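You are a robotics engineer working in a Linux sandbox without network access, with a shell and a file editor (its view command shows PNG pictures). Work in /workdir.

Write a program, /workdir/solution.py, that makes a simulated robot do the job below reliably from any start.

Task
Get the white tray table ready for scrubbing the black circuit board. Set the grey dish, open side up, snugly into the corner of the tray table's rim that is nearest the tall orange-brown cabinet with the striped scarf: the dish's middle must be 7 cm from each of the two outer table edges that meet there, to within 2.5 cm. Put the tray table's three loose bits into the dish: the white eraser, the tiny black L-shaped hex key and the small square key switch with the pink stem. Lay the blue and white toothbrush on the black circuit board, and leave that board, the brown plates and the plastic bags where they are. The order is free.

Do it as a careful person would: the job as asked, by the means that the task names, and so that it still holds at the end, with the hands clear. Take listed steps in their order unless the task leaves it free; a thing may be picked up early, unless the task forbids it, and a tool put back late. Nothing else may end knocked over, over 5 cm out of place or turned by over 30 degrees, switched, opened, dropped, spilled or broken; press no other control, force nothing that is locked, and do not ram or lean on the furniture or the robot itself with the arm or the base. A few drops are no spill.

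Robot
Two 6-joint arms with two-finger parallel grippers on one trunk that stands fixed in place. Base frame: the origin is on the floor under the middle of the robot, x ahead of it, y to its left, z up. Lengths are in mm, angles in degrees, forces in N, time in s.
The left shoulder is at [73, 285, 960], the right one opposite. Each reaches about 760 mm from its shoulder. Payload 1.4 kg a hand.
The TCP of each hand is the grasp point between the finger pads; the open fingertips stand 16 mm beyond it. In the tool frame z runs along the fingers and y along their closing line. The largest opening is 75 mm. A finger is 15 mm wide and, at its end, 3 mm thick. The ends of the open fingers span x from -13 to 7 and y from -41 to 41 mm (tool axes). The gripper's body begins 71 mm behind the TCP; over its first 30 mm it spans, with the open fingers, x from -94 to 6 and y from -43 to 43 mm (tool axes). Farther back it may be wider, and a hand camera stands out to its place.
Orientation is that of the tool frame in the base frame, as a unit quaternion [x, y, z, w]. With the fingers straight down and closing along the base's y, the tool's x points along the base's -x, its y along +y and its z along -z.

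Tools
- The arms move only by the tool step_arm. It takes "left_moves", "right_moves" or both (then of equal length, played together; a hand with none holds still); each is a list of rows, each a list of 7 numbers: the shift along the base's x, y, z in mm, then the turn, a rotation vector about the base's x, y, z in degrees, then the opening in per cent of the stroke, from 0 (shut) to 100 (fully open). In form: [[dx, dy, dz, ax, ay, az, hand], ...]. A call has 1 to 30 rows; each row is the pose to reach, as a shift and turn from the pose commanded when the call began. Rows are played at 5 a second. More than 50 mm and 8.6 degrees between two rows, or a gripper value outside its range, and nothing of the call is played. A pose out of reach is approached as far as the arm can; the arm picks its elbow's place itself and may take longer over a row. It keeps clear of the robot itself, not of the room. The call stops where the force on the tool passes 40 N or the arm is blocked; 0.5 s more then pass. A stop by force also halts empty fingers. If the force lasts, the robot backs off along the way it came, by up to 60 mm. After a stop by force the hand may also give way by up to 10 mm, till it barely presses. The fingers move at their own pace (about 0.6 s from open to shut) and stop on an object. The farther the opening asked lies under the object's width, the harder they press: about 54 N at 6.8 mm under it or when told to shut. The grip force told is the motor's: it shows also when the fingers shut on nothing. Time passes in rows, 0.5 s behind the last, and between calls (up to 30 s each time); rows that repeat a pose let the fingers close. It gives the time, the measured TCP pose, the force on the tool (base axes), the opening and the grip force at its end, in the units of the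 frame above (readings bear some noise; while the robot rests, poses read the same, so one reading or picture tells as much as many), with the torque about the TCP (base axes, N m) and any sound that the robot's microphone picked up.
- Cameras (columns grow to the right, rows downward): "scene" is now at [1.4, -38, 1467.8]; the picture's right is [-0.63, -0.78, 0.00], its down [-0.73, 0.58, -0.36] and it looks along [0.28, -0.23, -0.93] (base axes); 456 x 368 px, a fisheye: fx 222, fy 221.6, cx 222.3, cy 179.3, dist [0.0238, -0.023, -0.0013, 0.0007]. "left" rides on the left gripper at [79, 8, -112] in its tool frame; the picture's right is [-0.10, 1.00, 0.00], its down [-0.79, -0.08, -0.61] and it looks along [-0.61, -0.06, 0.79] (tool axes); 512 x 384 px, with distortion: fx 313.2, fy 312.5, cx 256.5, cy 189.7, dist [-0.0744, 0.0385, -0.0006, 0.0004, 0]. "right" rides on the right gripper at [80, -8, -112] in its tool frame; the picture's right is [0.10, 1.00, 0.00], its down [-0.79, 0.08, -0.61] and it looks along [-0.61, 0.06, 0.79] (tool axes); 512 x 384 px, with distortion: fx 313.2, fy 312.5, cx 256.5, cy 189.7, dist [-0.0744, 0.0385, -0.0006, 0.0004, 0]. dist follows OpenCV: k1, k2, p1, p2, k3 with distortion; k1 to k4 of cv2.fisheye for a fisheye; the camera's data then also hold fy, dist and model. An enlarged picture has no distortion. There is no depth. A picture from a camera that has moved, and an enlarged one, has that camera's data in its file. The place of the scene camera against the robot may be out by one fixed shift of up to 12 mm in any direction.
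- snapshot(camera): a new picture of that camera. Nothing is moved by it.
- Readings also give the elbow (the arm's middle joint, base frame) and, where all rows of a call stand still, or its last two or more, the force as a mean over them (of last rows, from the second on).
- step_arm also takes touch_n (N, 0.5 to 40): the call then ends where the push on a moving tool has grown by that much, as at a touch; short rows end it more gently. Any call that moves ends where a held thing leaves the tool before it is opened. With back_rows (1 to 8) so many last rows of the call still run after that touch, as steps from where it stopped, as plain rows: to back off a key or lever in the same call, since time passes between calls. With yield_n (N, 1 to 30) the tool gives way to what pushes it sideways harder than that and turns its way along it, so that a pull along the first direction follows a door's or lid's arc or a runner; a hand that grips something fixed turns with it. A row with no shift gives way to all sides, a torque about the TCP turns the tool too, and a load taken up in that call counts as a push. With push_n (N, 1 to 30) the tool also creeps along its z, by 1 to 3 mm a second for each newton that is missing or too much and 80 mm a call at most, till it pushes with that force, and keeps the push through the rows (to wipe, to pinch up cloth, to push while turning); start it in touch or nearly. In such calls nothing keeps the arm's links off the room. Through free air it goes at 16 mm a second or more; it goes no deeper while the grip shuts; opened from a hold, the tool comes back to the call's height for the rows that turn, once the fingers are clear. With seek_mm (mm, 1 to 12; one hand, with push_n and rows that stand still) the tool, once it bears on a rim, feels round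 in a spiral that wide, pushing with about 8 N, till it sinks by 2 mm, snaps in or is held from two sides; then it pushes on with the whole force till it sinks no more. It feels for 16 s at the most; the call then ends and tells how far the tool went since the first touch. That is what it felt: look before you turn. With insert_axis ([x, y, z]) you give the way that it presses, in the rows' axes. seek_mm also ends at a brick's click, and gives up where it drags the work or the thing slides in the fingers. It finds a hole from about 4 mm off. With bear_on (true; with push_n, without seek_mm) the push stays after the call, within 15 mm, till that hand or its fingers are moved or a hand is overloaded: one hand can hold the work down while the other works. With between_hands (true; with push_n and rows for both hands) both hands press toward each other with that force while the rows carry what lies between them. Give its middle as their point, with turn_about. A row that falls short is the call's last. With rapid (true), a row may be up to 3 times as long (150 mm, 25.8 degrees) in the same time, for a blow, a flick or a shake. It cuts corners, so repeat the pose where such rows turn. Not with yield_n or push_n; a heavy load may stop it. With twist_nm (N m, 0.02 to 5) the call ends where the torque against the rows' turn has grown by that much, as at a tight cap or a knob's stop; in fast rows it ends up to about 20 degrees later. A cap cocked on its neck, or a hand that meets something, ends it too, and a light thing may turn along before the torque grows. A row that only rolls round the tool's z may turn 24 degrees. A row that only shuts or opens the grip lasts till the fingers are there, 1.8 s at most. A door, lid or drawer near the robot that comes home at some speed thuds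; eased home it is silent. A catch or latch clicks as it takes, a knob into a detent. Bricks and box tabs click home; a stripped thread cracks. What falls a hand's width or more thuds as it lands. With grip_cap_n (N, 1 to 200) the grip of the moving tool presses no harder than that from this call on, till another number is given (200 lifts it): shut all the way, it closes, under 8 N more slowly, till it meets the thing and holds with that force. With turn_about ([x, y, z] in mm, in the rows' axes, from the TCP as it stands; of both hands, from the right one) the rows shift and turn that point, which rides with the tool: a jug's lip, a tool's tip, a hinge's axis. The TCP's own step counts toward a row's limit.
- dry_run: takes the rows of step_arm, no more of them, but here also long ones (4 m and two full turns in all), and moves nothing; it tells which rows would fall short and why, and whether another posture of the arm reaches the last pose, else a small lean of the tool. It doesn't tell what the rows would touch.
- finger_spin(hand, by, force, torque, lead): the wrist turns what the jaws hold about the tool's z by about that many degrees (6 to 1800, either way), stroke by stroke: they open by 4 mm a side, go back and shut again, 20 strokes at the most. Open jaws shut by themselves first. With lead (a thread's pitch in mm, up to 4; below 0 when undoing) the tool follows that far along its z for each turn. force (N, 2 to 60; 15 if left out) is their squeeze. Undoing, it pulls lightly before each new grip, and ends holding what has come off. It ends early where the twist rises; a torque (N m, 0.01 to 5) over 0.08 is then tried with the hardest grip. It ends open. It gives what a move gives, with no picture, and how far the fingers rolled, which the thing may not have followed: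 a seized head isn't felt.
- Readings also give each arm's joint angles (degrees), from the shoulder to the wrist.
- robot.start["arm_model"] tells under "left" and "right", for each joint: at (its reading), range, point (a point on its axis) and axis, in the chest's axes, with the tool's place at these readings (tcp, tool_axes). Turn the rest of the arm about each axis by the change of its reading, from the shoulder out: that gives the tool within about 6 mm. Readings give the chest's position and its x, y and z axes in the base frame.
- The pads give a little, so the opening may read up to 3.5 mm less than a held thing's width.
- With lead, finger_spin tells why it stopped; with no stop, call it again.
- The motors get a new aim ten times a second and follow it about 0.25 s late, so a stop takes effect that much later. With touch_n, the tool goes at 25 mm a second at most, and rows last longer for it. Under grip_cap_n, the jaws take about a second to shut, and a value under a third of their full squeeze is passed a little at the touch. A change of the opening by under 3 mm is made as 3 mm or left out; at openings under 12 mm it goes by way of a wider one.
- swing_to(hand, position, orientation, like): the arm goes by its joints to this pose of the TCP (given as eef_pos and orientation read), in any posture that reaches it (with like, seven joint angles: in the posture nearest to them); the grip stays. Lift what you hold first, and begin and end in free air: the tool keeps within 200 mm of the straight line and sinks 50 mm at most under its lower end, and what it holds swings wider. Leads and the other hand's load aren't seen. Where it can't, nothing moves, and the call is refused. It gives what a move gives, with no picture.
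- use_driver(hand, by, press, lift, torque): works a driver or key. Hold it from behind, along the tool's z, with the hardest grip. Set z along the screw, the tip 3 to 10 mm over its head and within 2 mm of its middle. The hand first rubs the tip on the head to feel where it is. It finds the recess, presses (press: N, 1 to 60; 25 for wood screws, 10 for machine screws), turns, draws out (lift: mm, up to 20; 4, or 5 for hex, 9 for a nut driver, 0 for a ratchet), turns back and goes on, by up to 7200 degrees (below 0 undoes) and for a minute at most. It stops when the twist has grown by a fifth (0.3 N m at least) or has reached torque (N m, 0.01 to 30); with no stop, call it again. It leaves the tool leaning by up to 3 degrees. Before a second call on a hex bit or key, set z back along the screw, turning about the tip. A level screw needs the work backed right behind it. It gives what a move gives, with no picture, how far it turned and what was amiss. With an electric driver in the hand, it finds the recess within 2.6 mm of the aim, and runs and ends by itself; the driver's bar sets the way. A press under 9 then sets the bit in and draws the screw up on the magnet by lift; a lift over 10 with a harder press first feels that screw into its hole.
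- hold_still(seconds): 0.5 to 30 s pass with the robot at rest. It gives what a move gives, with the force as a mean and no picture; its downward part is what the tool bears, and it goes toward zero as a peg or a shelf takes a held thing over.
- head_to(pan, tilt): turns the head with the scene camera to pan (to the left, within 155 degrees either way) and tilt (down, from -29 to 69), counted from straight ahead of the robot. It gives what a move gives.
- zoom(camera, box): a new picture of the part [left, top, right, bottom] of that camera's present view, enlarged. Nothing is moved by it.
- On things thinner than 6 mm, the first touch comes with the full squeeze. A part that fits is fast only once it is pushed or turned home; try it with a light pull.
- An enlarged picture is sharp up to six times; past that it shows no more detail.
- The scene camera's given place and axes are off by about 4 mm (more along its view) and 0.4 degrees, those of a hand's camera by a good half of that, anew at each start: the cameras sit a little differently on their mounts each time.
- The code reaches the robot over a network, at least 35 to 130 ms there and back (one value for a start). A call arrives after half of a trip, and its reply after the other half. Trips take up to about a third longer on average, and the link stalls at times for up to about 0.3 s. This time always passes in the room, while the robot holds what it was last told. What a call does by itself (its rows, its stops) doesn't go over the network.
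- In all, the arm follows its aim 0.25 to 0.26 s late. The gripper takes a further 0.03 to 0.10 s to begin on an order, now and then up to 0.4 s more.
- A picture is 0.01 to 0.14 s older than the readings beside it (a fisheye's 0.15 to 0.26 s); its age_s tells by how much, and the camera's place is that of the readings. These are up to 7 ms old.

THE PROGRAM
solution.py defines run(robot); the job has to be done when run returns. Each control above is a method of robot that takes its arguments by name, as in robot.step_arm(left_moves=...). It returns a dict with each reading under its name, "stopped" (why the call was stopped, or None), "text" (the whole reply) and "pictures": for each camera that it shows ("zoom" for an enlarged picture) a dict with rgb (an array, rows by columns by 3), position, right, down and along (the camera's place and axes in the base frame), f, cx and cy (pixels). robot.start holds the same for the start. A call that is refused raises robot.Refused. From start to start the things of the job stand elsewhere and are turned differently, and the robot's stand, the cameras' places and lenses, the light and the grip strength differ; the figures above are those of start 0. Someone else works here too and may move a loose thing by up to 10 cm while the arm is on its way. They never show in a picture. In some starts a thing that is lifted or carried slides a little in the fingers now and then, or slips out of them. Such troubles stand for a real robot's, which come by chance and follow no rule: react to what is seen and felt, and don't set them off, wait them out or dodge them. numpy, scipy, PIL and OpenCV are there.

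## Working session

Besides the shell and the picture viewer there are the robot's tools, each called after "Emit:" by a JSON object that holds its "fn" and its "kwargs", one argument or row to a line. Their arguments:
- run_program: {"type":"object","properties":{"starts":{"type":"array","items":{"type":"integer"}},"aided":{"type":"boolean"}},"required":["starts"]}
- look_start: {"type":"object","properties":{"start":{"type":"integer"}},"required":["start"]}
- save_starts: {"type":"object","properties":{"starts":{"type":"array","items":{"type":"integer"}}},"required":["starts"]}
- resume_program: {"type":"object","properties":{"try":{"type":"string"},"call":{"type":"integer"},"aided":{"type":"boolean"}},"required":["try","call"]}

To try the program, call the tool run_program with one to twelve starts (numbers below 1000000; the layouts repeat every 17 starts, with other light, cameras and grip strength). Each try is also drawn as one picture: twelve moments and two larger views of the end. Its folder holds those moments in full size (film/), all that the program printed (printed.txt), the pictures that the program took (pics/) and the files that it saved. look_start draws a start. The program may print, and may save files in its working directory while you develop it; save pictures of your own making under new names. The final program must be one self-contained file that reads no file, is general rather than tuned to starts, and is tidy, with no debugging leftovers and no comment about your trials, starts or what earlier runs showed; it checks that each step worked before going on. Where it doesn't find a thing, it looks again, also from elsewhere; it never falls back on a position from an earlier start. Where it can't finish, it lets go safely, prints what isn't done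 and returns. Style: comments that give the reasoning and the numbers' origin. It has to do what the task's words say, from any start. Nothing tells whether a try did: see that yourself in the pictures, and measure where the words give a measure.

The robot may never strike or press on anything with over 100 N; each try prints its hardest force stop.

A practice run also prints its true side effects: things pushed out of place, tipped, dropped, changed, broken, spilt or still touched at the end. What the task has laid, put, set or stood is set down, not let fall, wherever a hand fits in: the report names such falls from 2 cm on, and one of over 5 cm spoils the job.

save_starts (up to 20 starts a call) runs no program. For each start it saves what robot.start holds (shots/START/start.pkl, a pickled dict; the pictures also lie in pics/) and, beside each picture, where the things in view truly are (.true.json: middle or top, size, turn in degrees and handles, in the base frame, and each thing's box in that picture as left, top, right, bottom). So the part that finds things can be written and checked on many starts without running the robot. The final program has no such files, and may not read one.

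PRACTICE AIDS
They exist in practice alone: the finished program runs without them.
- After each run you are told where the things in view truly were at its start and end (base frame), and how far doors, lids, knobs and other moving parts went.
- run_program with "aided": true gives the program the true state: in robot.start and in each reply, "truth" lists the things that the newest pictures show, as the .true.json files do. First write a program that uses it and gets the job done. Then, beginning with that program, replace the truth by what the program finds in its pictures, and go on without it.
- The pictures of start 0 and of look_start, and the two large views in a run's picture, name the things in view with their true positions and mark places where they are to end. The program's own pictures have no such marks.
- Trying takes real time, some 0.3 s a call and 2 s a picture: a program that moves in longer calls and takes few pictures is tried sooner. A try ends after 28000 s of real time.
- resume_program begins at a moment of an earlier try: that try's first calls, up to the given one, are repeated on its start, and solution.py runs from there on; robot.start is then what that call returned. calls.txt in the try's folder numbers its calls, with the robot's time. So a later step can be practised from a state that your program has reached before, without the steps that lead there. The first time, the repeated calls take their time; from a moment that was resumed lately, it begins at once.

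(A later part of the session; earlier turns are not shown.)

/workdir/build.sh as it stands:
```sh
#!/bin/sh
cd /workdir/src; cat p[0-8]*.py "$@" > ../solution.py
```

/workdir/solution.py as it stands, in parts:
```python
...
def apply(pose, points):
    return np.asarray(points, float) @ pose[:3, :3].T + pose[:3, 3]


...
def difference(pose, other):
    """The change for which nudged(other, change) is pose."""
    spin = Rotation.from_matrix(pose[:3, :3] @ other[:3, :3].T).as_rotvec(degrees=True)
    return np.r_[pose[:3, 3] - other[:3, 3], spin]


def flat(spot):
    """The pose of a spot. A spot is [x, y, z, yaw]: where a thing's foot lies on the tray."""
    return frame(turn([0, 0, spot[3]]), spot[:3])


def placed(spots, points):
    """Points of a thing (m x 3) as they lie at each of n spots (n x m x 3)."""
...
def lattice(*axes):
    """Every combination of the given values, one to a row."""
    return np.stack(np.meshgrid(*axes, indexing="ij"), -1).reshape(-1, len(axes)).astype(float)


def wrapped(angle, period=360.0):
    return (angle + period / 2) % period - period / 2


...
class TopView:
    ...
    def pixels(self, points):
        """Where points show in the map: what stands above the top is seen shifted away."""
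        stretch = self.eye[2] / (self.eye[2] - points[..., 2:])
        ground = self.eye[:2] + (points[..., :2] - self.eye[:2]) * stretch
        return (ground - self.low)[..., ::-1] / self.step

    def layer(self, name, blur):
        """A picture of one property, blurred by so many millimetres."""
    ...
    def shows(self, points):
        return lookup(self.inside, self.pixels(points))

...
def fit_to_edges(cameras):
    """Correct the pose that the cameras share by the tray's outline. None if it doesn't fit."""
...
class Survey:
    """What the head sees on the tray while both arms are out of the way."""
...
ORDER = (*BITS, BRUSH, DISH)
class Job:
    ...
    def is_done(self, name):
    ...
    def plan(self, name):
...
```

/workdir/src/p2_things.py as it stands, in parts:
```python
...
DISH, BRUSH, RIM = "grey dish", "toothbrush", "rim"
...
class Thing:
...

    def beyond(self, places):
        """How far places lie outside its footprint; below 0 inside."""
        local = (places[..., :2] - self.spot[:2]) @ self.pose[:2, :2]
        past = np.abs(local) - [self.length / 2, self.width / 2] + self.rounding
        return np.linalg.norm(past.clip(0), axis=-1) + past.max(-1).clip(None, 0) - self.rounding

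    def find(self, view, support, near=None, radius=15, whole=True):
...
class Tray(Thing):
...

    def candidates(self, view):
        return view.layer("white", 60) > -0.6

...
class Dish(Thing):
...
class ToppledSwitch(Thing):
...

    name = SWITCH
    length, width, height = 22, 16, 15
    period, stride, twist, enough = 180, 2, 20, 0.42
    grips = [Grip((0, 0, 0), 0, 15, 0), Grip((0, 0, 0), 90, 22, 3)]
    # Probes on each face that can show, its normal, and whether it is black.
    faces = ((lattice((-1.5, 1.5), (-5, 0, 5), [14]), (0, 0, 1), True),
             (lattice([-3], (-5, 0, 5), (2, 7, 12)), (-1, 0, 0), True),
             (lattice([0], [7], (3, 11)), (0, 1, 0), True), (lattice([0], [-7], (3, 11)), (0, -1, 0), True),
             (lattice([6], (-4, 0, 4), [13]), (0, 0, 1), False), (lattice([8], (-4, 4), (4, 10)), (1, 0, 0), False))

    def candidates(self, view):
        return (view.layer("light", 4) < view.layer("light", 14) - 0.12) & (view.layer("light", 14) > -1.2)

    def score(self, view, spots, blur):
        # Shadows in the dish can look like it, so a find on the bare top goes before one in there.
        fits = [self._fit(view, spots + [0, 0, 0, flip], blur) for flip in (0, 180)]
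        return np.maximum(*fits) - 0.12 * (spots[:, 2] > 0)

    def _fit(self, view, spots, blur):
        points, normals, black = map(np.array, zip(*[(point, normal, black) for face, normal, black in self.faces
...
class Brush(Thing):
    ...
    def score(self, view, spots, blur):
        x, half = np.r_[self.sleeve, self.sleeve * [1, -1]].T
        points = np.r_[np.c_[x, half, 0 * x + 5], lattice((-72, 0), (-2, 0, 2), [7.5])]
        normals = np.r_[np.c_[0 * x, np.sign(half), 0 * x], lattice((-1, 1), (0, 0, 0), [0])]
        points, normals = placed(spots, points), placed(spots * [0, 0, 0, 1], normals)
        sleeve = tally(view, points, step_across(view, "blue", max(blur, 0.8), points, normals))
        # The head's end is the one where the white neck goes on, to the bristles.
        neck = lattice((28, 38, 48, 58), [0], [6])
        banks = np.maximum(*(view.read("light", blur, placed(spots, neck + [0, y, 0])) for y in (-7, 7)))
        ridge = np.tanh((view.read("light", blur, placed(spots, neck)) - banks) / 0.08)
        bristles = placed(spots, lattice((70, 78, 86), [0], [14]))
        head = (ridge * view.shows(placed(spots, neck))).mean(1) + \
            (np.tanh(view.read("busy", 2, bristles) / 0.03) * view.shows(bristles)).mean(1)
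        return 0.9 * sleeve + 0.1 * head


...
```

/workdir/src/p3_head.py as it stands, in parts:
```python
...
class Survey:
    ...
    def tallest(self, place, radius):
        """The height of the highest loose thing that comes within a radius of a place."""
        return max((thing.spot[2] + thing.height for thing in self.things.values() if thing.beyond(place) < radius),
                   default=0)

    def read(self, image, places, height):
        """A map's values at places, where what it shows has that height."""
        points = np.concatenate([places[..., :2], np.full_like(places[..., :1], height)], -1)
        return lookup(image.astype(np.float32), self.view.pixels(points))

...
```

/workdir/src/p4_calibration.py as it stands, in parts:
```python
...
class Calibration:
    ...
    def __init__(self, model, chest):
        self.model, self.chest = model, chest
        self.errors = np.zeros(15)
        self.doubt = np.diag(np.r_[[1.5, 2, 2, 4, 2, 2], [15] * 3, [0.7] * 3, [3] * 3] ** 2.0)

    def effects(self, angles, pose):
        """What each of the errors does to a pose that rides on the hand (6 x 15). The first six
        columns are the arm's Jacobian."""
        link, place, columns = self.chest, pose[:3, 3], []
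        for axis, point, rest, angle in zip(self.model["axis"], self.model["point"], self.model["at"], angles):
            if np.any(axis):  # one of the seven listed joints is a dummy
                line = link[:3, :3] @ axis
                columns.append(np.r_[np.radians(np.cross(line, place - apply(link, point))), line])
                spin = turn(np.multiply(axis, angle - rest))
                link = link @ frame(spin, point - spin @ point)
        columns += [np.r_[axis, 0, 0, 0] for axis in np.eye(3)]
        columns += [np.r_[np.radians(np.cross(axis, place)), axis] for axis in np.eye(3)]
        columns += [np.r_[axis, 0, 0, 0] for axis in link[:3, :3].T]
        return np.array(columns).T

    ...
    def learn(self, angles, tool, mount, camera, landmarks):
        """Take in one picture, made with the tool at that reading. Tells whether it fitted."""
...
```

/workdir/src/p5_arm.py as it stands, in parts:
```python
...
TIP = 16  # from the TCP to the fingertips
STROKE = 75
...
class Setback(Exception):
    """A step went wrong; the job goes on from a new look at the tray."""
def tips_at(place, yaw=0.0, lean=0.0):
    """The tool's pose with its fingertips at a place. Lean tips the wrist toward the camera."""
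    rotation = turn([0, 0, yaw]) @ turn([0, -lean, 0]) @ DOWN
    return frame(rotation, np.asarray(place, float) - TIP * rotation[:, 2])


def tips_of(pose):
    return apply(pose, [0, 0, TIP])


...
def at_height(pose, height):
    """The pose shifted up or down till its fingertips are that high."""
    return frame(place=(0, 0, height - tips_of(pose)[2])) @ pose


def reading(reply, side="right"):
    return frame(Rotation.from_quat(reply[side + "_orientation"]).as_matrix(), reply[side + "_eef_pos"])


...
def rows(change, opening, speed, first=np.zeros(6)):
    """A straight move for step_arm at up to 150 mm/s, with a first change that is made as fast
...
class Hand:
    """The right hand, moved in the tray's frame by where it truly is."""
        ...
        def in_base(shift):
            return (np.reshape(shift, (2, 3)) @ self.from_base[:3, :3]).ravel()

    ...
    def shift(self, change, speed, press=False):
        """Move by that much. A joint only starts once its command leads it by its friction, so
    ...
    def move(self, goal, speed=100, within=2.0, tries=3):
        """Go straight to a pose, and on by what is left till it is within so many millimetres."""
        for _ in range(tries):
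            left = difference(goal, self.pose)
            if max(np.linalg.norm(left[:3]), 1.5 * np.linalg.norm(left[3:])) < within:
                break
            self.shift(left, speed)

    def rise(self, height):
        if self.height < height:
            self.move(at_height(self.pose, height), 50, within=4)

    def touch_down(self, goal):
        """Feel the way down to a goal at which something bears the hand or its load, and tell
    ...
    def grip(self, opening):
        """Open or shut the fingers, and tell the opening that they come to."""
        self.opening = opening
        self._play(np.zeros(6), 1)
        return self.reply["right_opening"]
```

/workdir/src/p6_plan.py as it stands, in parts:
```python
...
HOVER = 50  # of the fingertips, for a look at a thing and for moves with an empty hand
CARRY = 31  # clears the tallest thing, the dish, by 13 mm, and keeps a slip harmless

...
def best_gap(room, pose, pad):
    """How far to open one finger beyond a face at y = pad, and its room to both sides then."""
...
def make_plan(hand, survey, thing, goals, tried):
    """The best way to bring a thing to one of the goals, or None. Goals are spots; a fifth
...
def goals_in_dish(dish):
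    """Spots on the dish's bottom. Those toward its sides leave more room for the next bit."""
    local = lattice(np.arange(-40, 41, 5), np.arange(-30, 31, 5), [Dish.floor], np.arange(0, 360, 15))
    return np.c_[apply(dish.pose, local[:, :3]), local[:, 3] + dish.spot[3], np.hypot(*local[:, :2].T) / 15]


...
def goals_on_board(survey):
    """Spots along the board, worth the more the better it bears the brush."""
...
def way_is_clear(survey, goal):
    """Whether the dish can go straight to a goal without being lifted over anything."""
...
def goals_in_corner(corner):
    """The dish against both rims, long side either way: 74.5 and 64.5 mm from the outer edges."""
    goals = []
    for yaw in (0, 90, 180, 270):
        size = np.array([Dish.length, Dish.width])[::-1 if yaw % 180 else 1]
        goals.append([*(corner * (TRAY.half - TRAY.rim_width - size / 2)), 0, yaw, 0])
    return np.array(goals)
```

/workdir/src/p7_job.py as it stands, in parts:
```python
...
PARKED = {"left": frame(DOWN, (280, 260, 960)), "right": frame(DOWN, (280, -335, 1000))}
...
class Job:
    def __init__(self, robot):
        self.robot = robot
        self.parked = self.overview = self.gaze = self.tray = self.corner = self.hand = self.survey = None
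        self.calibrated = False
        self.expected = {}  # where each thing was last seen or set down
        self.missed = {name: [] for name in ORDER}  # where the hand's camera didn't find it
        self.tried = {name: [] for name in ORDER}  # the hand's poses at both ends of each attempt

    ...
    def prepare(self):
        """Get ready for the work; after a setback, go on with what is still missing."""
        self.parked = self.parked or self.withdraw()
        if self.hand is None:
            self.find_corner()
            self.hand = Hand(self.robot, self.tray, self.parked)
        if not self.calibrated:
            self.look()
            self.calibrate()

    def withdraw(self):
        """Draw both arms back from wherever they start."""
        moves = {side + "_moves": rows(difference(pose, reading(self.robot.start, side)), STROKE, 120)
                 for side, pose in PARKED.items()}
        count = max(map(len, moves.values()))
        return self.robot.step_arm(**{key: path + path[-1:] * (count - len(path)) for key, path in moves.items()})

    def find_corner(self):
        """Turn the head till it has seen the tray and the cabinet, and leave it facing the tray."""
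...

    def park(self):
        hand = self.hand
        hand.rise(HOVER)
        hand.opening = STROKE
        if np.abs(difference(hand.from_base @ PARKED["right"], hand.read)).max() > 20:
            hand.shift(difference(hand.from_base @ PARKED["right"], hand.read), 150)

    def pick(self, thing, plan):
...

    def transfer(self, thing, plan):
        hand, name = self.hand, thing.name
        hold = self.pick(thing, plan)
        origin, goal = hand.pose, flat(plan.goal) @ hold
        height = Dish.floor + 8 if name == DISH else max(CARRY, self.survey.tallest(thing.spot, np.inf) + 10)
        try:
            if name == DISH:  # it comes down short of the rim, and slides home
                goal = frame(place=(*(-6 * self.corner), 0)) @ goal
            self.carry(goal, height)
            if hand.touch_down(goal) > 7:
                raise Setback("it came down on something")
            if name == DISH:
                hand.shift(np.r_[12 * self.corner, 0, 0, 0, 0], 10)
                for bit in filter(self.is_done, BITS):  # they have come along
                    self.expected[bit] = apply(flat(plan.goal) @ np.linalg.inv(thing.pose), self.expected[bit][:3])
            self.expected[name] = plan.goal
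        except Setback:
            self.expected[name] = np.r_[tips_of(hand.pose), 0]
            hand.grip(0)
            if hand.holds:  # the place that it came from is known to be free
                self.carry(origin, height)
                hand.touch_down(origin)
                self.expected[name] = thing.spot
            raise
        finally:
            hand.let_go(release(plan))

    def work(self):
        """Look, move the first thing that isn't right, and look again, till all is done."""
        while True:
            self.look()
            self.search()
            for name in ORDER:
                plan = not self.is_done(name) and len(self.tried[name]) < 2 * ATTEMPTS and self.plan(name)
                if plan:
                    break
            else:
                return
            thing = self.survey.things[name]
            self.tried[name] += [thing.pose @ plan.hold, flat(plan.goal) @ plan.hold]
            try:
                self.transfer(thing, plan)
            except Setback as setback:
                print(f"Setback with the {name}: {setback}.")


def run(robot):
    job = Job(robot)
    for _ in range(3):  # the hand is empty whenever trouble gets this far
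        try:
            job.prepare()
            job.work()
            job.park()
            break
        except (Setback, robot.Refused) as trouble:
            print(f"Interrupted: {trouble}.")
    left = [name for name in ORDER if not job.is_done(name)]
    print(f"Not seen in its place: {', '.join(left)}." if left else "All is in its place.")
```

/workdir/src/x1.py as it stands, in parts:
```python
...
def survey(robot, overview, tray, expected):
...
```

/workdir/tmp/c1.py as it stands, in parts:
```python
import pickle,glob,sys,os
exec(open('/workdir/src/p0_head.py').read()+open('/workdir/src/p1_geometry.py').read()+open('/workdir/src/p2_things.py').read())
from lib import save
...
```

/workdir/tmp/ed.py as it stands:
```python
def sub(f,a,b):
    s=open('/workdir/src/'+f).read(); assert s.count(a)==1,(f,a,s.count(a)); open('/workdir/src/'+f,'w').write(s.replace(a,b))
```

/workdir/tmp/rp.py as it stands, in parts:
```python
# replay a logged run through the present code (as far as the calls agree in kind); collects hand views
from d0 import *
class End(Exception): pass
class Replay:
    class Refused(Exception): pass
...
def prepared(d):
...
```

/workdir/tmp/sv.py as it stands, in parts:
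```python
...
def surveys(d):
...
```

View /workdir/tmp/a.png

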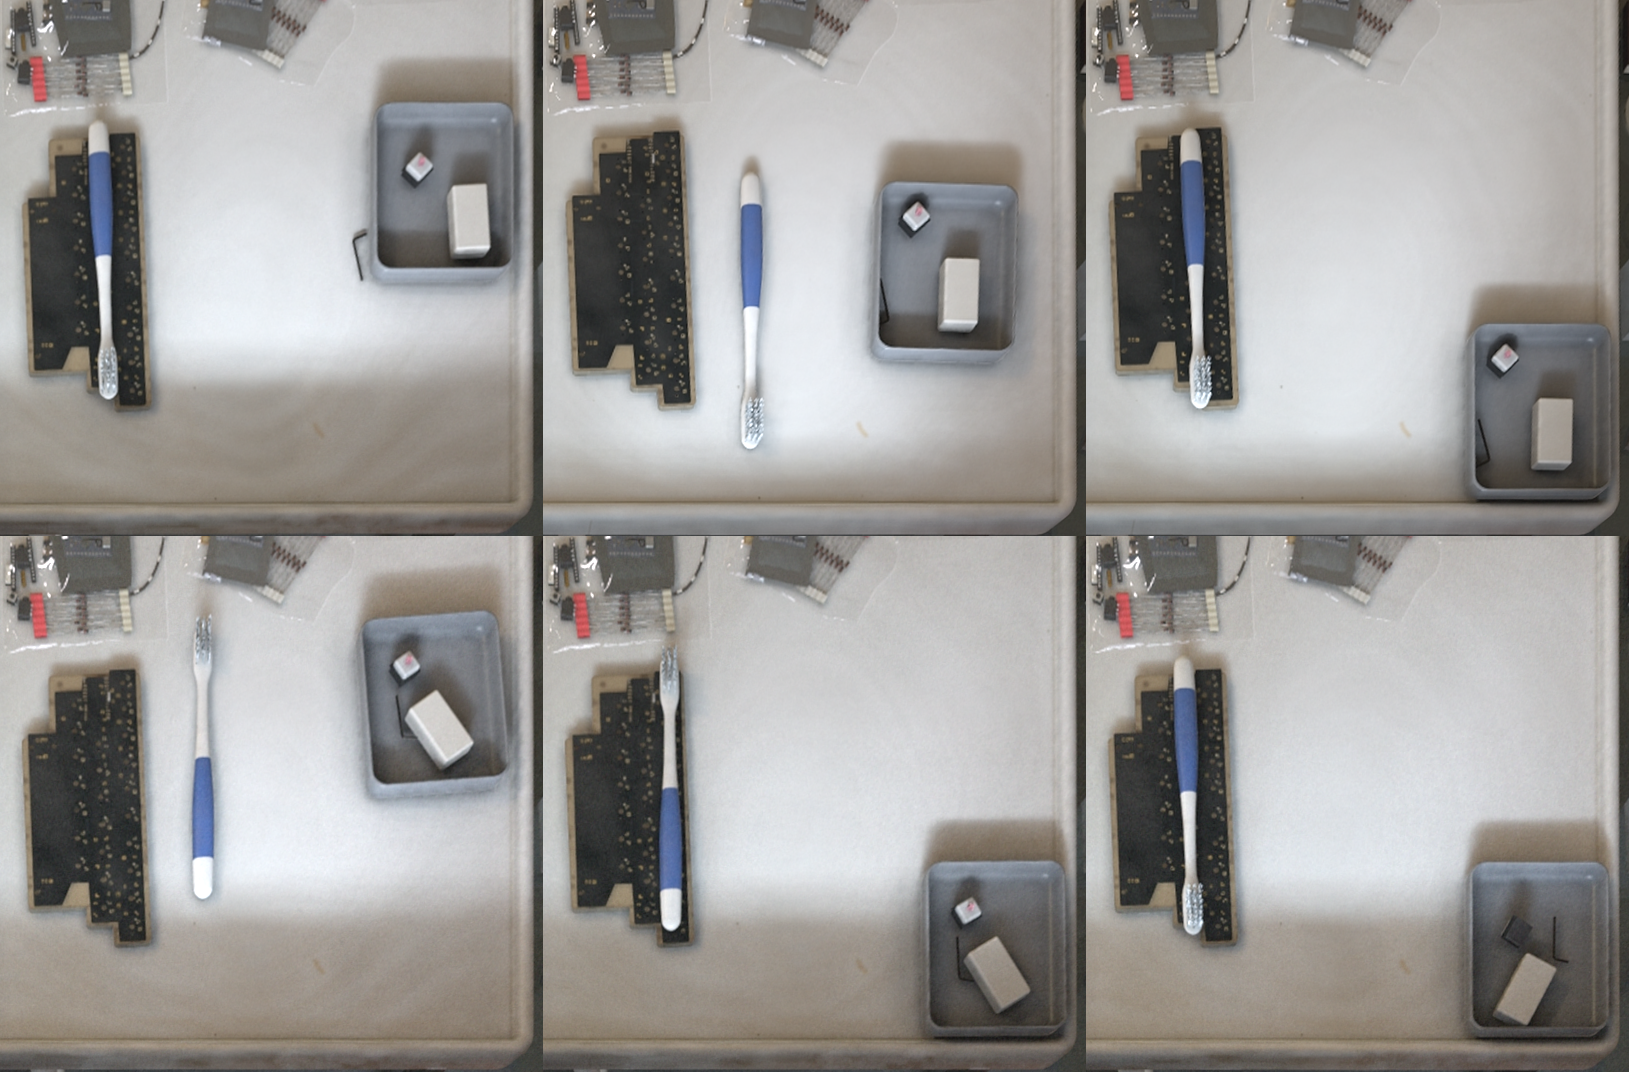

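```bash
cd /workdir/tmp; cat > e2.py <<'E'
from ed import sub
sub('p2_things.py','''    def candidates(self, view):
        thin =''','''    def beyond(self, places):
        legs = apply(self.pose, self.body)[:, :2]
        return np.min([np.linalg.norm(places[..., :2] - point, axis=-1) for point in legs], axis=0) - 1.5

    def candidates(self, view):
        thin =''')
E
python e2.py; cat > h7.py <<'E'
from rp import *
from sv import surveys
job,r,log,N=prepared('/workdir/runs/012_start57'); S,*_=surveys('/workdir/runs/012_start57')
job.survey=Survey(fit_to_edges(S[-1][1]),{},job.survey)
for n in ORDER: print(n,job.is_done(n),(p:=job.plan(n)) and p.goal)
E
python h7.py; cd ..; ./build.sh; awk 'length>110{print FILENAME":"FNR": "length}' src/p*.py | wc -l; awk 'length>120{print FILENAME":"FNR": "length}' src/p*.py; wc solution.py; python -m pyflakes solution.py; python -m pycodestyle --max-line-length=120 solution.py | head; cat build.sh
```

```text
eraser True [ -52.5  -144.98    4.      0.98]
key switch True [  -8.1  -109.22    4.     45.98]
hex key False None
toothbrush True [-79.97 102.59   8.   182.49]
grey dish False [-185.5 -135.5    0.     0. ]
19
 1424  9461 73541 solution.py
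#!/bin/sh
cd /workdir/src; cat p[0-8]*.py "$@" > ../solution.py
python3.13: No module named pyflakes
python3.13: No module named pycodestyle
```

```bash
cd /workdir; awk 'length>110{print FILENAME":"FNR": "$0}' src/p*.py; sed -n 1,400p src/p7_job.py | sed -n '52,140p'
```

```text
src/p2_things.py:184:         votes = np.tanh(np.where(facing, np.abs(lip) + foot.clip(0), lip) / np.where(spots[:, 2:3] > 0, 0.2, 0.08))
src/p2_things.py:204:         return (view.layer("white", 3) > -0.8) & (view.layer("busy", 2) < 0.04) & (view.layer("busy", 8) > 0.005)
src/p2_things.py:253:              (lattice([6], (-4, 0, 4), [13]), (0, 0, 1), False), (lattice([8], (-4, 4), (4, 10)), (1, 0, 0), False))
src/p2_things.py:264:         points, normals, black = map(np.array, zip(*[(point, normal, black) for face, normal, black in self.faces
src/p3_head.py:130:         return max((thing.spot[2] + thing.height for thing in self.things.values() if thing.beyond(place) < radius),
src/p4_calibration.py:111:         for axis, point, rest, angle in zip(self.model["axis"], self.model["point"], self.model["at"], angles):
src/p5_arm.py:113:         self.reply = self.robot.step_arm(right_moves=rows(in_base(change), self.opening, speed, in_base(first)))
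src/p5_arm.py:155:             self.shift(change * ([0, 0, 1, 0, 0, 0] if stuck else [0.7, 0.7, 1, 0.5, 0.5, 0.5]), 10, press=True)
src/p6_plan.py:73:                 (left, ease), (right, other) = (best_gap(room, pose, side * grip.width / 2) for side in (1, -1))
src/p6_plan.py:99:         tips, wrists = np.swapaxes(placed(spots, apply(plan.hold, [[0, 0, TIP], hand.wrist]) + [0, 0, CARRY]), 0, 1)
src/p7_job.py:38:         return self.robot.step_arm(**{key: path + path[-1:] * (count - len(path)) for key, path in moves.items()})
src/p7_job.py:76:         views = [tips_at([x, y, 70], yaw) for x, y, yaw in lattice(range(-180, 121, 75), range(-140, 141, 70), (0, 80))]
src/p7_job.py:102:         fitted = [hand.calibration.learn(angles, tool, hand.mount, camera, landmarks) for angles, camera, tool in shots]
src/p7_job.py:115:         if seen and np.linalg.norm(seen.spot[:2] - thing.spot[:2]) < 9 and abs(seen.spot[3] - thing.spot[3]) < 25:
src/p7_job.py:135:             return ((np.abs(goals[:, :2] - spot[:2]).max(1) < 5) & (np.abs(wrapped(goals[:, 3] - spot[3])) < 4)).any()
src/p7_job.py:144:             goals = np.array([goal for goal in goals_in_corner(self.corner) if way_is_clear(self.survey, goal)])
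src/p7_job.py:147:         return make_plan(self.hand, self.survey, things[name], goals, self.tried[name]) if len(goals) else None
src/p7_job.py:165:         hand.move(at_height(grasp, self.survey.tallest(tips_of(grasp), plan.opening / 2 + 15) + 7), 60, within=1.5)
src/p7_job.py:208:                     self.expected[bit] = apply(flat(plan.goal) @ np.linalg.inv(thing.pose), self.expected[bit][:3])
                return
        raise Setback("the tray table or the cabinet is not to be seen")

    def look(self):
        """Park the hand and survey the tray, in four enlarged quarters of about 0.6 mm a pixel."""
        self.park()
        for _ in range(3):
            cameras = []
            for x, y in lattice((-1, 1), (-1, 1)):
                quarter = lattice((-10, TRAY.half[0] + 30), (-10, TRAY.half[1] + 25), (0, 15)) * [x, y, 1]
                pixels = self.overview.project(apply(self.tray, quarter))
                box = np.r_[np.floor(pixels.min(0)), np.ceil(pixels.max(0))].tolist()
                camera = Camera(self.robot.zoom(camera="scene", box=box)["pictures"]["zoom"])
                cameras.append(camera.at(np.linalg.inv(self.tray) @ camera.pose))
            cameras = fit_to_edges(cameras)
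            if cameras:
                self.survey = Survey(cameras, self.expected, self.survey)
                return
        raise Setback("the tray's edges don't show clearly")

    def search(self):
        """Look with the hand's camera for what the head doesn't see, as behind a side of the dish."""
        hand, things = self.hand, self.survey.things
        # The camera looks down from 80 mm behind the fingers, here from the near and the right side.
        views = [tips_at([x, y, 70], yaw) for x, y, yaw in lattice(range(-180, 121, 75), range(-140, 141, 70), (0, 80))]
        views = [pose for pose in views if hand.reaches(apply(pose, hand.wrist), yaw_of(pose))]
        for name in FORMS:
            last = self.expected.get(name, np.zeros(4))
            views.sort(key=lambda pose: np.linalg.norm(tips_of(pose)[:2] - last[:2]) - yaw_of(pose) / 2)
            for pose in views[:16]:
                if name in things:
                    break
                hand.move(pose, 150, tries=1)
                self.survey.search(name, hand.look(tips_of(pose), 100), self.expected.get(name))
        self.expected.update({name: thing.spot for name, thing in things.items()})

    def calibrate(self):
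        """Show the hand's camera the board from several postures that span those of the work."""
        hand = self.hand
        if not self.survey.board.any():
            raise Setback("the circuit board is not to be seen")
        board = np.r_[self.survey.places[self.survey.board].mean(0), 0]
        landmarks, shots = Landmarks(self.survey), []
        # Fingertips from the board's middle, yaw and lean; the first, high view takes in the most.
        for x, y, z, yaw, lean in ((-100, -140, 140, 0, 0), (-40, -110, 90, -50, 0), (30, -60, 70, 10, 20),
                                   (-30, -150, 70, 75, 0), (-110, -90, 60, 20, 10)):
            hand.move(tips_at(board + [x, y, z], yaw, lean), 150, tries=1)
            shots.append((hand.angles, *hand.snapshot()))
        shift = mount_error([camera for _, camera, _ in shots], hand.given_mount)
        hand.mount = frame(place=shift) @ hand.given_mount
        fitted = [hand.calibration.learn(angles, tool, hand.mount, camera, landmarks) for angles, camera, tool in shots]
        if sum(fitted) < 3:
            raise Setback("the hand's camera doesn't agree with the head's")
        self.calibrated = True

    def see_again(self, thing):
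        """The thing as the hand's camera shows it, if it still lies where the head saw it."""
        view = self.hand.look(thing.spot, thing.length + 45)
        seen = thing.find(view, lambda places: np.full(len(places), thing.spot[2]),
                          thing.spot, thing.length / 4 + 12, whole=False)
        if seen:
            seen.spot[3] = thing.spot[3] + wrapped(seen.spot[3] - thing.spot[3], thing.period)
        # The two cameras agree to about 3 mm.
        if seen and np.linalg.norm(seen.spot[:2] - thing.spot[:2]) < 9 and abs(seen.spot[3] - thing.spot[3]) < 25:
            return seen
        # Either it has been moved, or it is hidden from here. It is the latter if it was missed
        # before, and the next survey has put it in the very same place.
        if any(np.linalg.norm(spot[:2] - thing.spot[:2]) < 3 for spot in self.missed[thing.name]):
            return thing
        self.missed[thing.name].append(thing.spot)
        raise Setback("it is not seen where it was")

    # --- what is wanted

    def is_done(self, name):
        things = self.survey.things if self.survey else {}
        if name not in things:
            return False
        spot = things[name].spot
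        if name == BRUSH:
            return bearing(self.survey, spot)[0, 2:-2].min() > 5
        if name == DISH:
            goals = goals_in_corner(self.corner)
            return ((np.abs(goals[:, :2] - spot[:2]).max(1) < 5) & (np.abs(wrapped(goals[:, 3] - spot[3])) < 4)).any()
        # A bit must not lean on the dish's side, either.
        return self.survey.in_dish(name) and things[DISH].beyond(placed(spot, things[name].body)).max() < -1

    def plan(self, name):
        things = self.survey.things
```

```bash
cd /workdir/tmp; cat > ../src/p0_head.py <<'E'
"""Get the tray table ready for scrubbing the circuit board.

The eraser, the key switch and the hex key go into the grey dish, the toothbrush onto the board,
and the dish into the corner of the rim that is nearest the cabinet. The right arm does the work.

One loop does it all: survey the tray with the head's camera, move the first thing that isn't
where it belongs, and survey again. So every step is checked by the next survey, and a thing that
has slipped or has been moved by someone is simply found anew.

There is no depth, but everything lies on one flat top. Pictures are therefore redrawn as a map of
that top, and a model of each thing is fitted to the map. The arm's readings are some degrees off,
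so the hand's camera is first matched against the head's map to learn where the fingers truly are.
Heights are settled by touch.

Lengths are in millimetres and angles in degrees. Unless said otherwise, places are in the tray's
frame: the origin in the middle of its top, x away from the robot, y to the left, z up.
"""

import copy
from collections import namedtuple
from functools import cached_property

import cv2
import numpy as np
from scipy import ndimage
from scipy.spatial.transform import Rotation


E
cat > e2.py <<'E'
from ed import sub
sub('p2_things.py','''        votes = np.tanh(np.where(facing, np.abs(lip) + foot.clip(0), lip) / np.where(spots[:, 2:3] > 0, 0.2, 0.08))
''','''        contrast = np.where(facing, np.abs(lip) + foot.clip(0), lip)
        votes = np.tanh(contrast / np.where(spots[:, 2:3] > 0, 0.2, 0.08))
''')
sub('p2_things.py','''        return (view.layer("white", 3) > -0.8) & (view.layer("busy", 2) < 0.04) & (view.layer("busy", 8) > 0.005)
''','''        plain = (view.layer("white", 3) > -0.8) & (view.layer("busy", 2) < 0.04)
        return plain & (view.layer("busy", 8) > 0.005)
''')
sub('p2_things.py','''             (lattice([0], [7], (3, 11)), (0, 1, 0), True), (lattice([0], [-7], (3, 11)), (0, -1, 0), True),
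             (lattice([6], (-4, 0, 4), [13]), (0, 0, 1), False), (lattice([8], (-4, 4), (4, 10)), (1, 0, 0), False))
''','''             (lattice([0], [7], (3, 11)), (0, 1, 0), True),
             (lattice([0], [-7], (3, 11)), (0, -1, 0), True),
             (lattice([6], (-4, 0, 4), [13]), (0, 0, 1), False),
             (lattice([8], (-4, 4), (4, 10)), (1, 0, 0), False))
''')
sub('p2_things.py','''        points, normals, black = map(np.array, zip(*[(point, normal, black) for face, normal, black in self.faces
                                                     for point in face]))
''','''        probes = [(point, normal, black) for face, normal, black in self.faces for point in face]
        points, normals, black = map(np.array, zip(*probes))
''')
sub('p2_things.py','''        ridge = np.tanh((view.read("light", blur, placed(spots, neck)) - banks) / 0.08)
        bristles = placed(spots, lattice((70, 78, 86), [0], [14]))
        head = (ridge * view.shows(placed(spots, neck))).mean(1) + \\
            (np.tanh(view.read("busy", 2, bristles) / 0.03) * view.shows(bristles)).mean(1)
''','''        neck, bristles = placed(spots, neck), placed(spots, lattice((70, 78, 86), [0], [14]))
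        ridge = np.tanh((view.read("light", blur, neck) - banks) / 0.08)
        rough = np.tanh(view.read("busy", 2, bristles) / 0.03)
        head = (ridge * view.shows(neck)).mean(1) + (rough * view.shows(bristles)).mean(1)
''')
sub('p3_head.py','''        return max((thing.spot[2] + thing.height for thing in self.things.values() if thing.beyond(place) < radius),
                   default=0)
''','''        near = [thing for thing in self.things.values() if thing.beyond(place) < radius]
        return max((thing.spot[2] + thing.height for thing in near), default=0)
''')
sub('p4_calibration.py','''        for axis, point, rest, angle in zip(self.model["axis"], self.model["point"], self.model["at"], angles):
''','''        for axis, point, angle in zip(self.model["axis"], self.model["point"], angles - self.rest):
''')
sub('p4_calibration.py','''np.multiply(axis, angle - rest)''','''np.multiply(axis, angle)''')
sub('p4_calibration.py','''        self.model, self.chest = model, chest
        self.errors = np.zeros(15)
''','''        self.model, self.rest, self.chest = model, np.array(model["at"]), chest
        self.errors = np.zeros(15)
        # The joints' share adds up to the 2 to 6 degrees that the readings are said to be off; the
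        # shift of the whole takes up the error of the head's camera, by which the tray was found.
''')
sub('p5_arm.py','''        self.reply = self.robot.step_arm(right_moves=rows(in_base(change), self.opening, speed, in_base(first)))
''','''        moves = rows(in_base(change), self.opening, speed, in_base(first))
        self.reply = self.robot.step_arm(right_moves=moves)
''')
sub('p5_arm.py','''            self.shift(change * ([0, 0, 1, 0, 0, 0] if stuck else [0.7, 0.7, 1, 0.5, 0.5, 0.5]), 10, press=True)
''','''            # In the air it also steers toward the goal; in touch it only goes down, so as not to drag.
            share = [0, 0, 1, 0, 0, 0] if stuck else [0.7, 0.7, 1, 0.5, 0.5, 0.5]
            self.shift(change * share, 10, press=True)
''')
sub('p6_plan.py','''                (left, ease), (right, other) = (best_gap(room, pose, side * grip.width / 2) for side in (1, -1))
''','''                left, ease = best_gap(room, pose, grip.width / 2)
                right, other = best_gap(room, pose, -grip.width / 2)
''')
sub('p6_plan.py','''        tips, wrists = np.swapaxes(placed(spots, apply(plan.hold, [[0, 0, TIP], hand.wrist]) + [0, 0, CARRY]), 0, 1)
''','''        carried = apply(plan.hold, [[0, 0, TIP], hand.wrist]) + [0, 0, CARRY]
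        tips, wrists = np.swapaxes(placed(spots, carried), 0, 1)
''')
sub('p6_plan.py','''CARRY = 31  # clears the tallest thing, the dish, by 13 mm, and keeps a slip harmless''','''CARRY = 31  # with a load: clears the dish's side by 13 mm''')
sub('p7_job.py','''        self.parked = self.overview = self.gaze = self.tray = self.corner = self.hand = self.survey = None
        self.calibrated = False
''','''        self.readings = robot.start  # the newest ones, till the hand takes over
        self.overview = self.gaze = self.tray = self.corner = self.hand = self.survey = None
        self.withdrawn = self.calibrated = False
''')
sub('p7_job.py','''        self.parked = self.parked or self.withdraw()
        if self.hand is None:
            self.find_corner()
            self.hand = Hand(self.robot, self.tray, self.parked)
''','''        if not self.withdrawn:
            self.withdraw()
        if self.hand is None:
            self.find_corner()
            self.hand = Hand(self.robot, self.tray, self.readings)
''')
sub('p7_job.py','''        moves = {side + "_moves": rows(difference(pose, reading(self.robot.start, side)), STROKE, 120)
                 for side, pose in PARKED.items()}
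        count = max(map(len, moves.values()))
        return self.robot.step_arm(**{key: path + path[-1:] * (count - len(path)) for key, path in moves.items()})
''','''        left, right = (rows(difference(PARKED[side], reading(self.readings, side)), STROKE, 120)
                       for side in ("left", "right"))
        self.readings = self.robot.step_arm(left_moves=left + left[-1:] * (len(right) - len(left)),
                                            right_moves=right + right[-1:] * (len(left) - len(right)))
        if self.readings["stopped"]:
            raise Setback(self.readings["stopped"])
        self.withdrawn = True
''')
sub('p7_job.py','''                box = np.r_[np.floor(pixels.min(0)), np.ceil(pixels.max(0))].tolist()
''','''                pixels = pixels.clip(0, self.overview.free.shape[::-1])
                box = np.r_[np.floor(pixels.min(0)), np.ceil(pixels.max(0))].tolist()
''')
sub('p7_job.py','''        views = [tips_at([x, y, 70], yaw) for x, y, yaw in lattice(range(-180, 121, 75), range(-140, 141, 70), (0, 80))]
''','''        grid = lattice(range(-180, 121, 75), range(-140, 141, 70), (0, 80))
        views = [tips_at([x, y, 70], yaw) for x, y, yaw in grid]
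''')
sub('p7_job.py','''            last = self.expected.get(name, np.zeros(4))
''','''            # Nearest to its last place first; from the side goes first, as the head looks from the front.
            last = self.expected.get(name, np.zeros(4))
''')
sub('p7_job.py','''        fitted = [hand.calibration.learn(angles, tool, hand.mount, camera, landmarks) for angles, camera, tool in shots]
''','''        fitted = [hand.calibration.learn(angles, tool, hand.mount, camera, landmarks)
                  for angles, camera, tool in shots]
''')
sub('p7_job.py','''        if seen:
            seen.spot[3] = thing.spot[3] + wrapped(seen.spot[3] - thing.spot[3], thing.period)
        # The two cameras agree to about 3 mm.
        if seen and np.linalg.norm(seen.spot[:2] - thing.spot[:2]) < 9 and abs(seen.spot[3] - thing.spot[3]) < 25:
            return seen
''','''        if seen:
            twist = wrapped(seen.spot[3] - thing.spot[3], thing.period)
            seen.spot[3] = thing.spot[3] + twist
            # The two cameras agree to about 3 mm; three times that is a move.
            if np.linalg.norm(seen.spot[:2] - thing.spot[:2]) < 9 and abs(twist) < 25:
                return seen
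''')
sub('p7_job.py','''            goals = goals_in_corner(self.corner)
            return ((np.abs(goals[:, :2] - spot[:2]).max(1) < 5) & (np.abs(wrapped(goals[:, 3] - spot[3])) < 4)).any()
''','''            # Snug: within 5 mm of touching both rims, which is well inside the 25 mm that are allowed.
            left = goals_in_corner(self.corner)[:, :4] - spot
            return ((np.abs(left[:, :2]).max(1) < 5) & (np.abs(wrapped(left[:, 3])) < 4)).any()
''')
sub('p7_job.py','''    def is_done(self, name):
''','''    def is_done(self, name):
        """Whether the newest survey shows the thing where it belongs."""
''')
sub('p7_job.py','''        if name == BRUSH:
            return bearing''','''        if name == BRUSH:  # its middle half lies well inside the board's edge
            return bearing''')
sub('p7_job.py','''    def plan(self, name):
''','''    def plan(self, name):
        """How to bring the thing where it belongs; None if there is no way at present."""
''')
sub('p7_job.py','''            goals = np.array([goal for goal in goals_in_corner(self.corner) if way_is_clear(self.survey, goal)])
        else:
            goals = goals_on_board(self.survey) if name == BRUSH else goals_in_dish(things[DISH])
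        return make_plan(self.hand, self.survey, things[name], goals, self.tried[name]) if len(goals) else None
''','''            goals = goals_in_corner(self.corner)
            goals = goals[[way_is_clear(self.survey, goal) for goal in goals]]
        else:
            goals = goals_on_board(self.survey) if name == BRUSH else goals_in_dish(things[DISH])
        if not len(goals):
            return None
        return make_plan(self.hand, self.survey, things[name], goals, self.tried[name])
''')
sub('p7_job.py','''        hand.move(at_height(grasp, self.survey.tallest(tips_of(grasp), plan.opening / 2 + 15) + 7), 60, within=1.5)
        if hand.touch_down(grasp) > 6:
''','''        # It feels its way from above anything that a finger might meet. Heights are known to about
        # 3 mm, so a stop at twice that is not the ground.
        clear = self.survey.tallest(tips_of(grasp), plan.opening / 2 + 15) + 7
        hand.move(at_height(grasp, clear), 60, within=1.5)
        if hand.touch_down(grasp) > 6:
''')
sub('p7_job.py','''                for bit in filter(self.is_done, BITS):  # they have come along
                    self.expected[bit] = apply(flat(plan.goal) @ np.linalg.inv(thing.pose), self.expected[bit][:3])
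''','''                moved = flat(plan.goal) @ np.linalg.inv(thing.pose)
                for bit in filter(self.survey.in_dish, BITS):  # they have come along
                    self.expected[bit] = apply(moved, self.expected[bit][:3])
''')
sub('p7_job.py','''    def transfer(self, thing, plan):
        hand, name = self.hand, thing.name
''','''    def transfer(self, thing, plan):
        """Pick a thing up and set it down at its goal. The hand is empty afterwards in any case."""
        hand, name = self.hand, thing.name
''')
sub('p7_job.py','''        height = Dish.floor + 8 if name == DISH else max(CARRY, self.survey.tallest(thing.spot, np.inf) + 10)
''','''        height = max(CARRY, self.survey.tallest(thing.spot, np.inf) + 10)
        if name == DISH:  # pinched by one side it may sag, so it is only just lifted
            height = Dish.floor + 8
''')
sub('p7_job.py','''    def park(self):
''','''    def park(self):
        """Take the empty hand straight up, then out of the head's view."""
''')
s=open('../src/p7_job.py').read(); s=s[:s.index('def run(robot):')]+'''def run(robot):
    job = Job(robot)
    for step in (job.work, job.leave):
        for _ in range(3):  # the hand is empty whenever trouble gets this far
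            try:
                step()
                break
            except (Setback, robot.Refused) as trouble:
                print(f"Interrupted: {trouble}.")
    left = [name for name in ORDER if not job.is_done(name)]
    print(f"Not done, or not seen to be: {', '.join(left)}." if left else "All is in its place.")
'''
s=s.replace('job.leave','job.park'); open('../src/p7_job.py','w').write(s)
sub('p7_job.py','''        hand = self.hand
        hand.rise(HOVER)
''','''        hand = self.hand
        if hand is None:  # it has not been over the tray yet
            return
        hand.rise(HOVER)
''')
sub('p7_job.py','''till all is done."""
        while True:''','''till all is done."""
        self.prepare()
        while True:''')
sub('p7_job.py','''        if np.abs(difference(hand.from_base @ PARKED["right"], hand.read)).max() > 20:
            hand.shift(difference(hand.from_base @ PARKED["right"], hand.read), 150)
''','''        way = difference(hand.from_base @ PARKED["right"], hand.read)
        if np.abs(way).max() > 20:
            hand.shift(way, 150)
''')
E
python e2.py; cd ..; for f in src/p[2-7]*.py; do sed -i '1s/^$/\n/' $f; done; ./build.sh; python -c "import solution"; awk 'length>110{print FNR": "length}' solution.py; grep -n -B3 -A2 "^# -----" solution.py | head -70; cd tmp; python h7.py
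```

```text
26-from scipy.spatial.transform import Rotation
27-
28-
29:# ----------------------------------------------------------------- geometry
30-
31-def frame(rotation=np.eye(3), place=(0, 0, 0)):
--
91-    return np.array(points, float), np.array(normals, float)
92-
93-
94:# ----------------------------------------------------------------- pictures
95-
96-def lookup(image, pixels):
--
241-        return np.abs(self.smooth(self.light, 0.8) - self.smooth(self.light, 2.0))
242-
243-
244:# ----------------------------------------------------------------- the things
245-# Sizes are the things' own. Scores compare edges and hues with their surroundings, so that they
246-# hold under any light; "enough" lies between a thing's score and that of its best look-alike.
--
601-TOPPLED = (ToppledEraser(), ToppledSwitch())
602-
603-
604:# ----------------------------------------------------------------- the head's camera
605-
606-def find_tray(picture):
--
748-        return heights
749-
750-
751:# ----------------------------------------------------------------- where the hand truly is
752-
753-def hand_camera(picture, mount, opening):
--
886-        return fit is not None
887-
888-
889:# ----------------------------------------------------------------- the arm
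890-
891-DOWN = turn([0, 180, 0])  # fingers straight down, closing along y, the camera on the -x side
--
1056-        return self.reply["right_opening"]
1057-
1058-
1059:# ----------------------------------------------------------------- planning
1060-
1061-HOVER = 50  # of the fingertips, for a look at a thing and for moves with an empty hand
--
1209-    return np.array(goals)
1210-
1211-
1212:# ----------------------------------------------------------------- the job
1213-
1214-# Each hand drawn back in front of its shoulder, where it hides nothing of the tray from the head.
eraser True [ -52.5  -144.98    4.      0.98]
key switch True [  -8.1  -109.22    4.     45.98]
hex key False None
toothbrush True [-79.97 102.59   8.   182.49]
grey dish False [-185.5 -135.5    0.     0. ]
```

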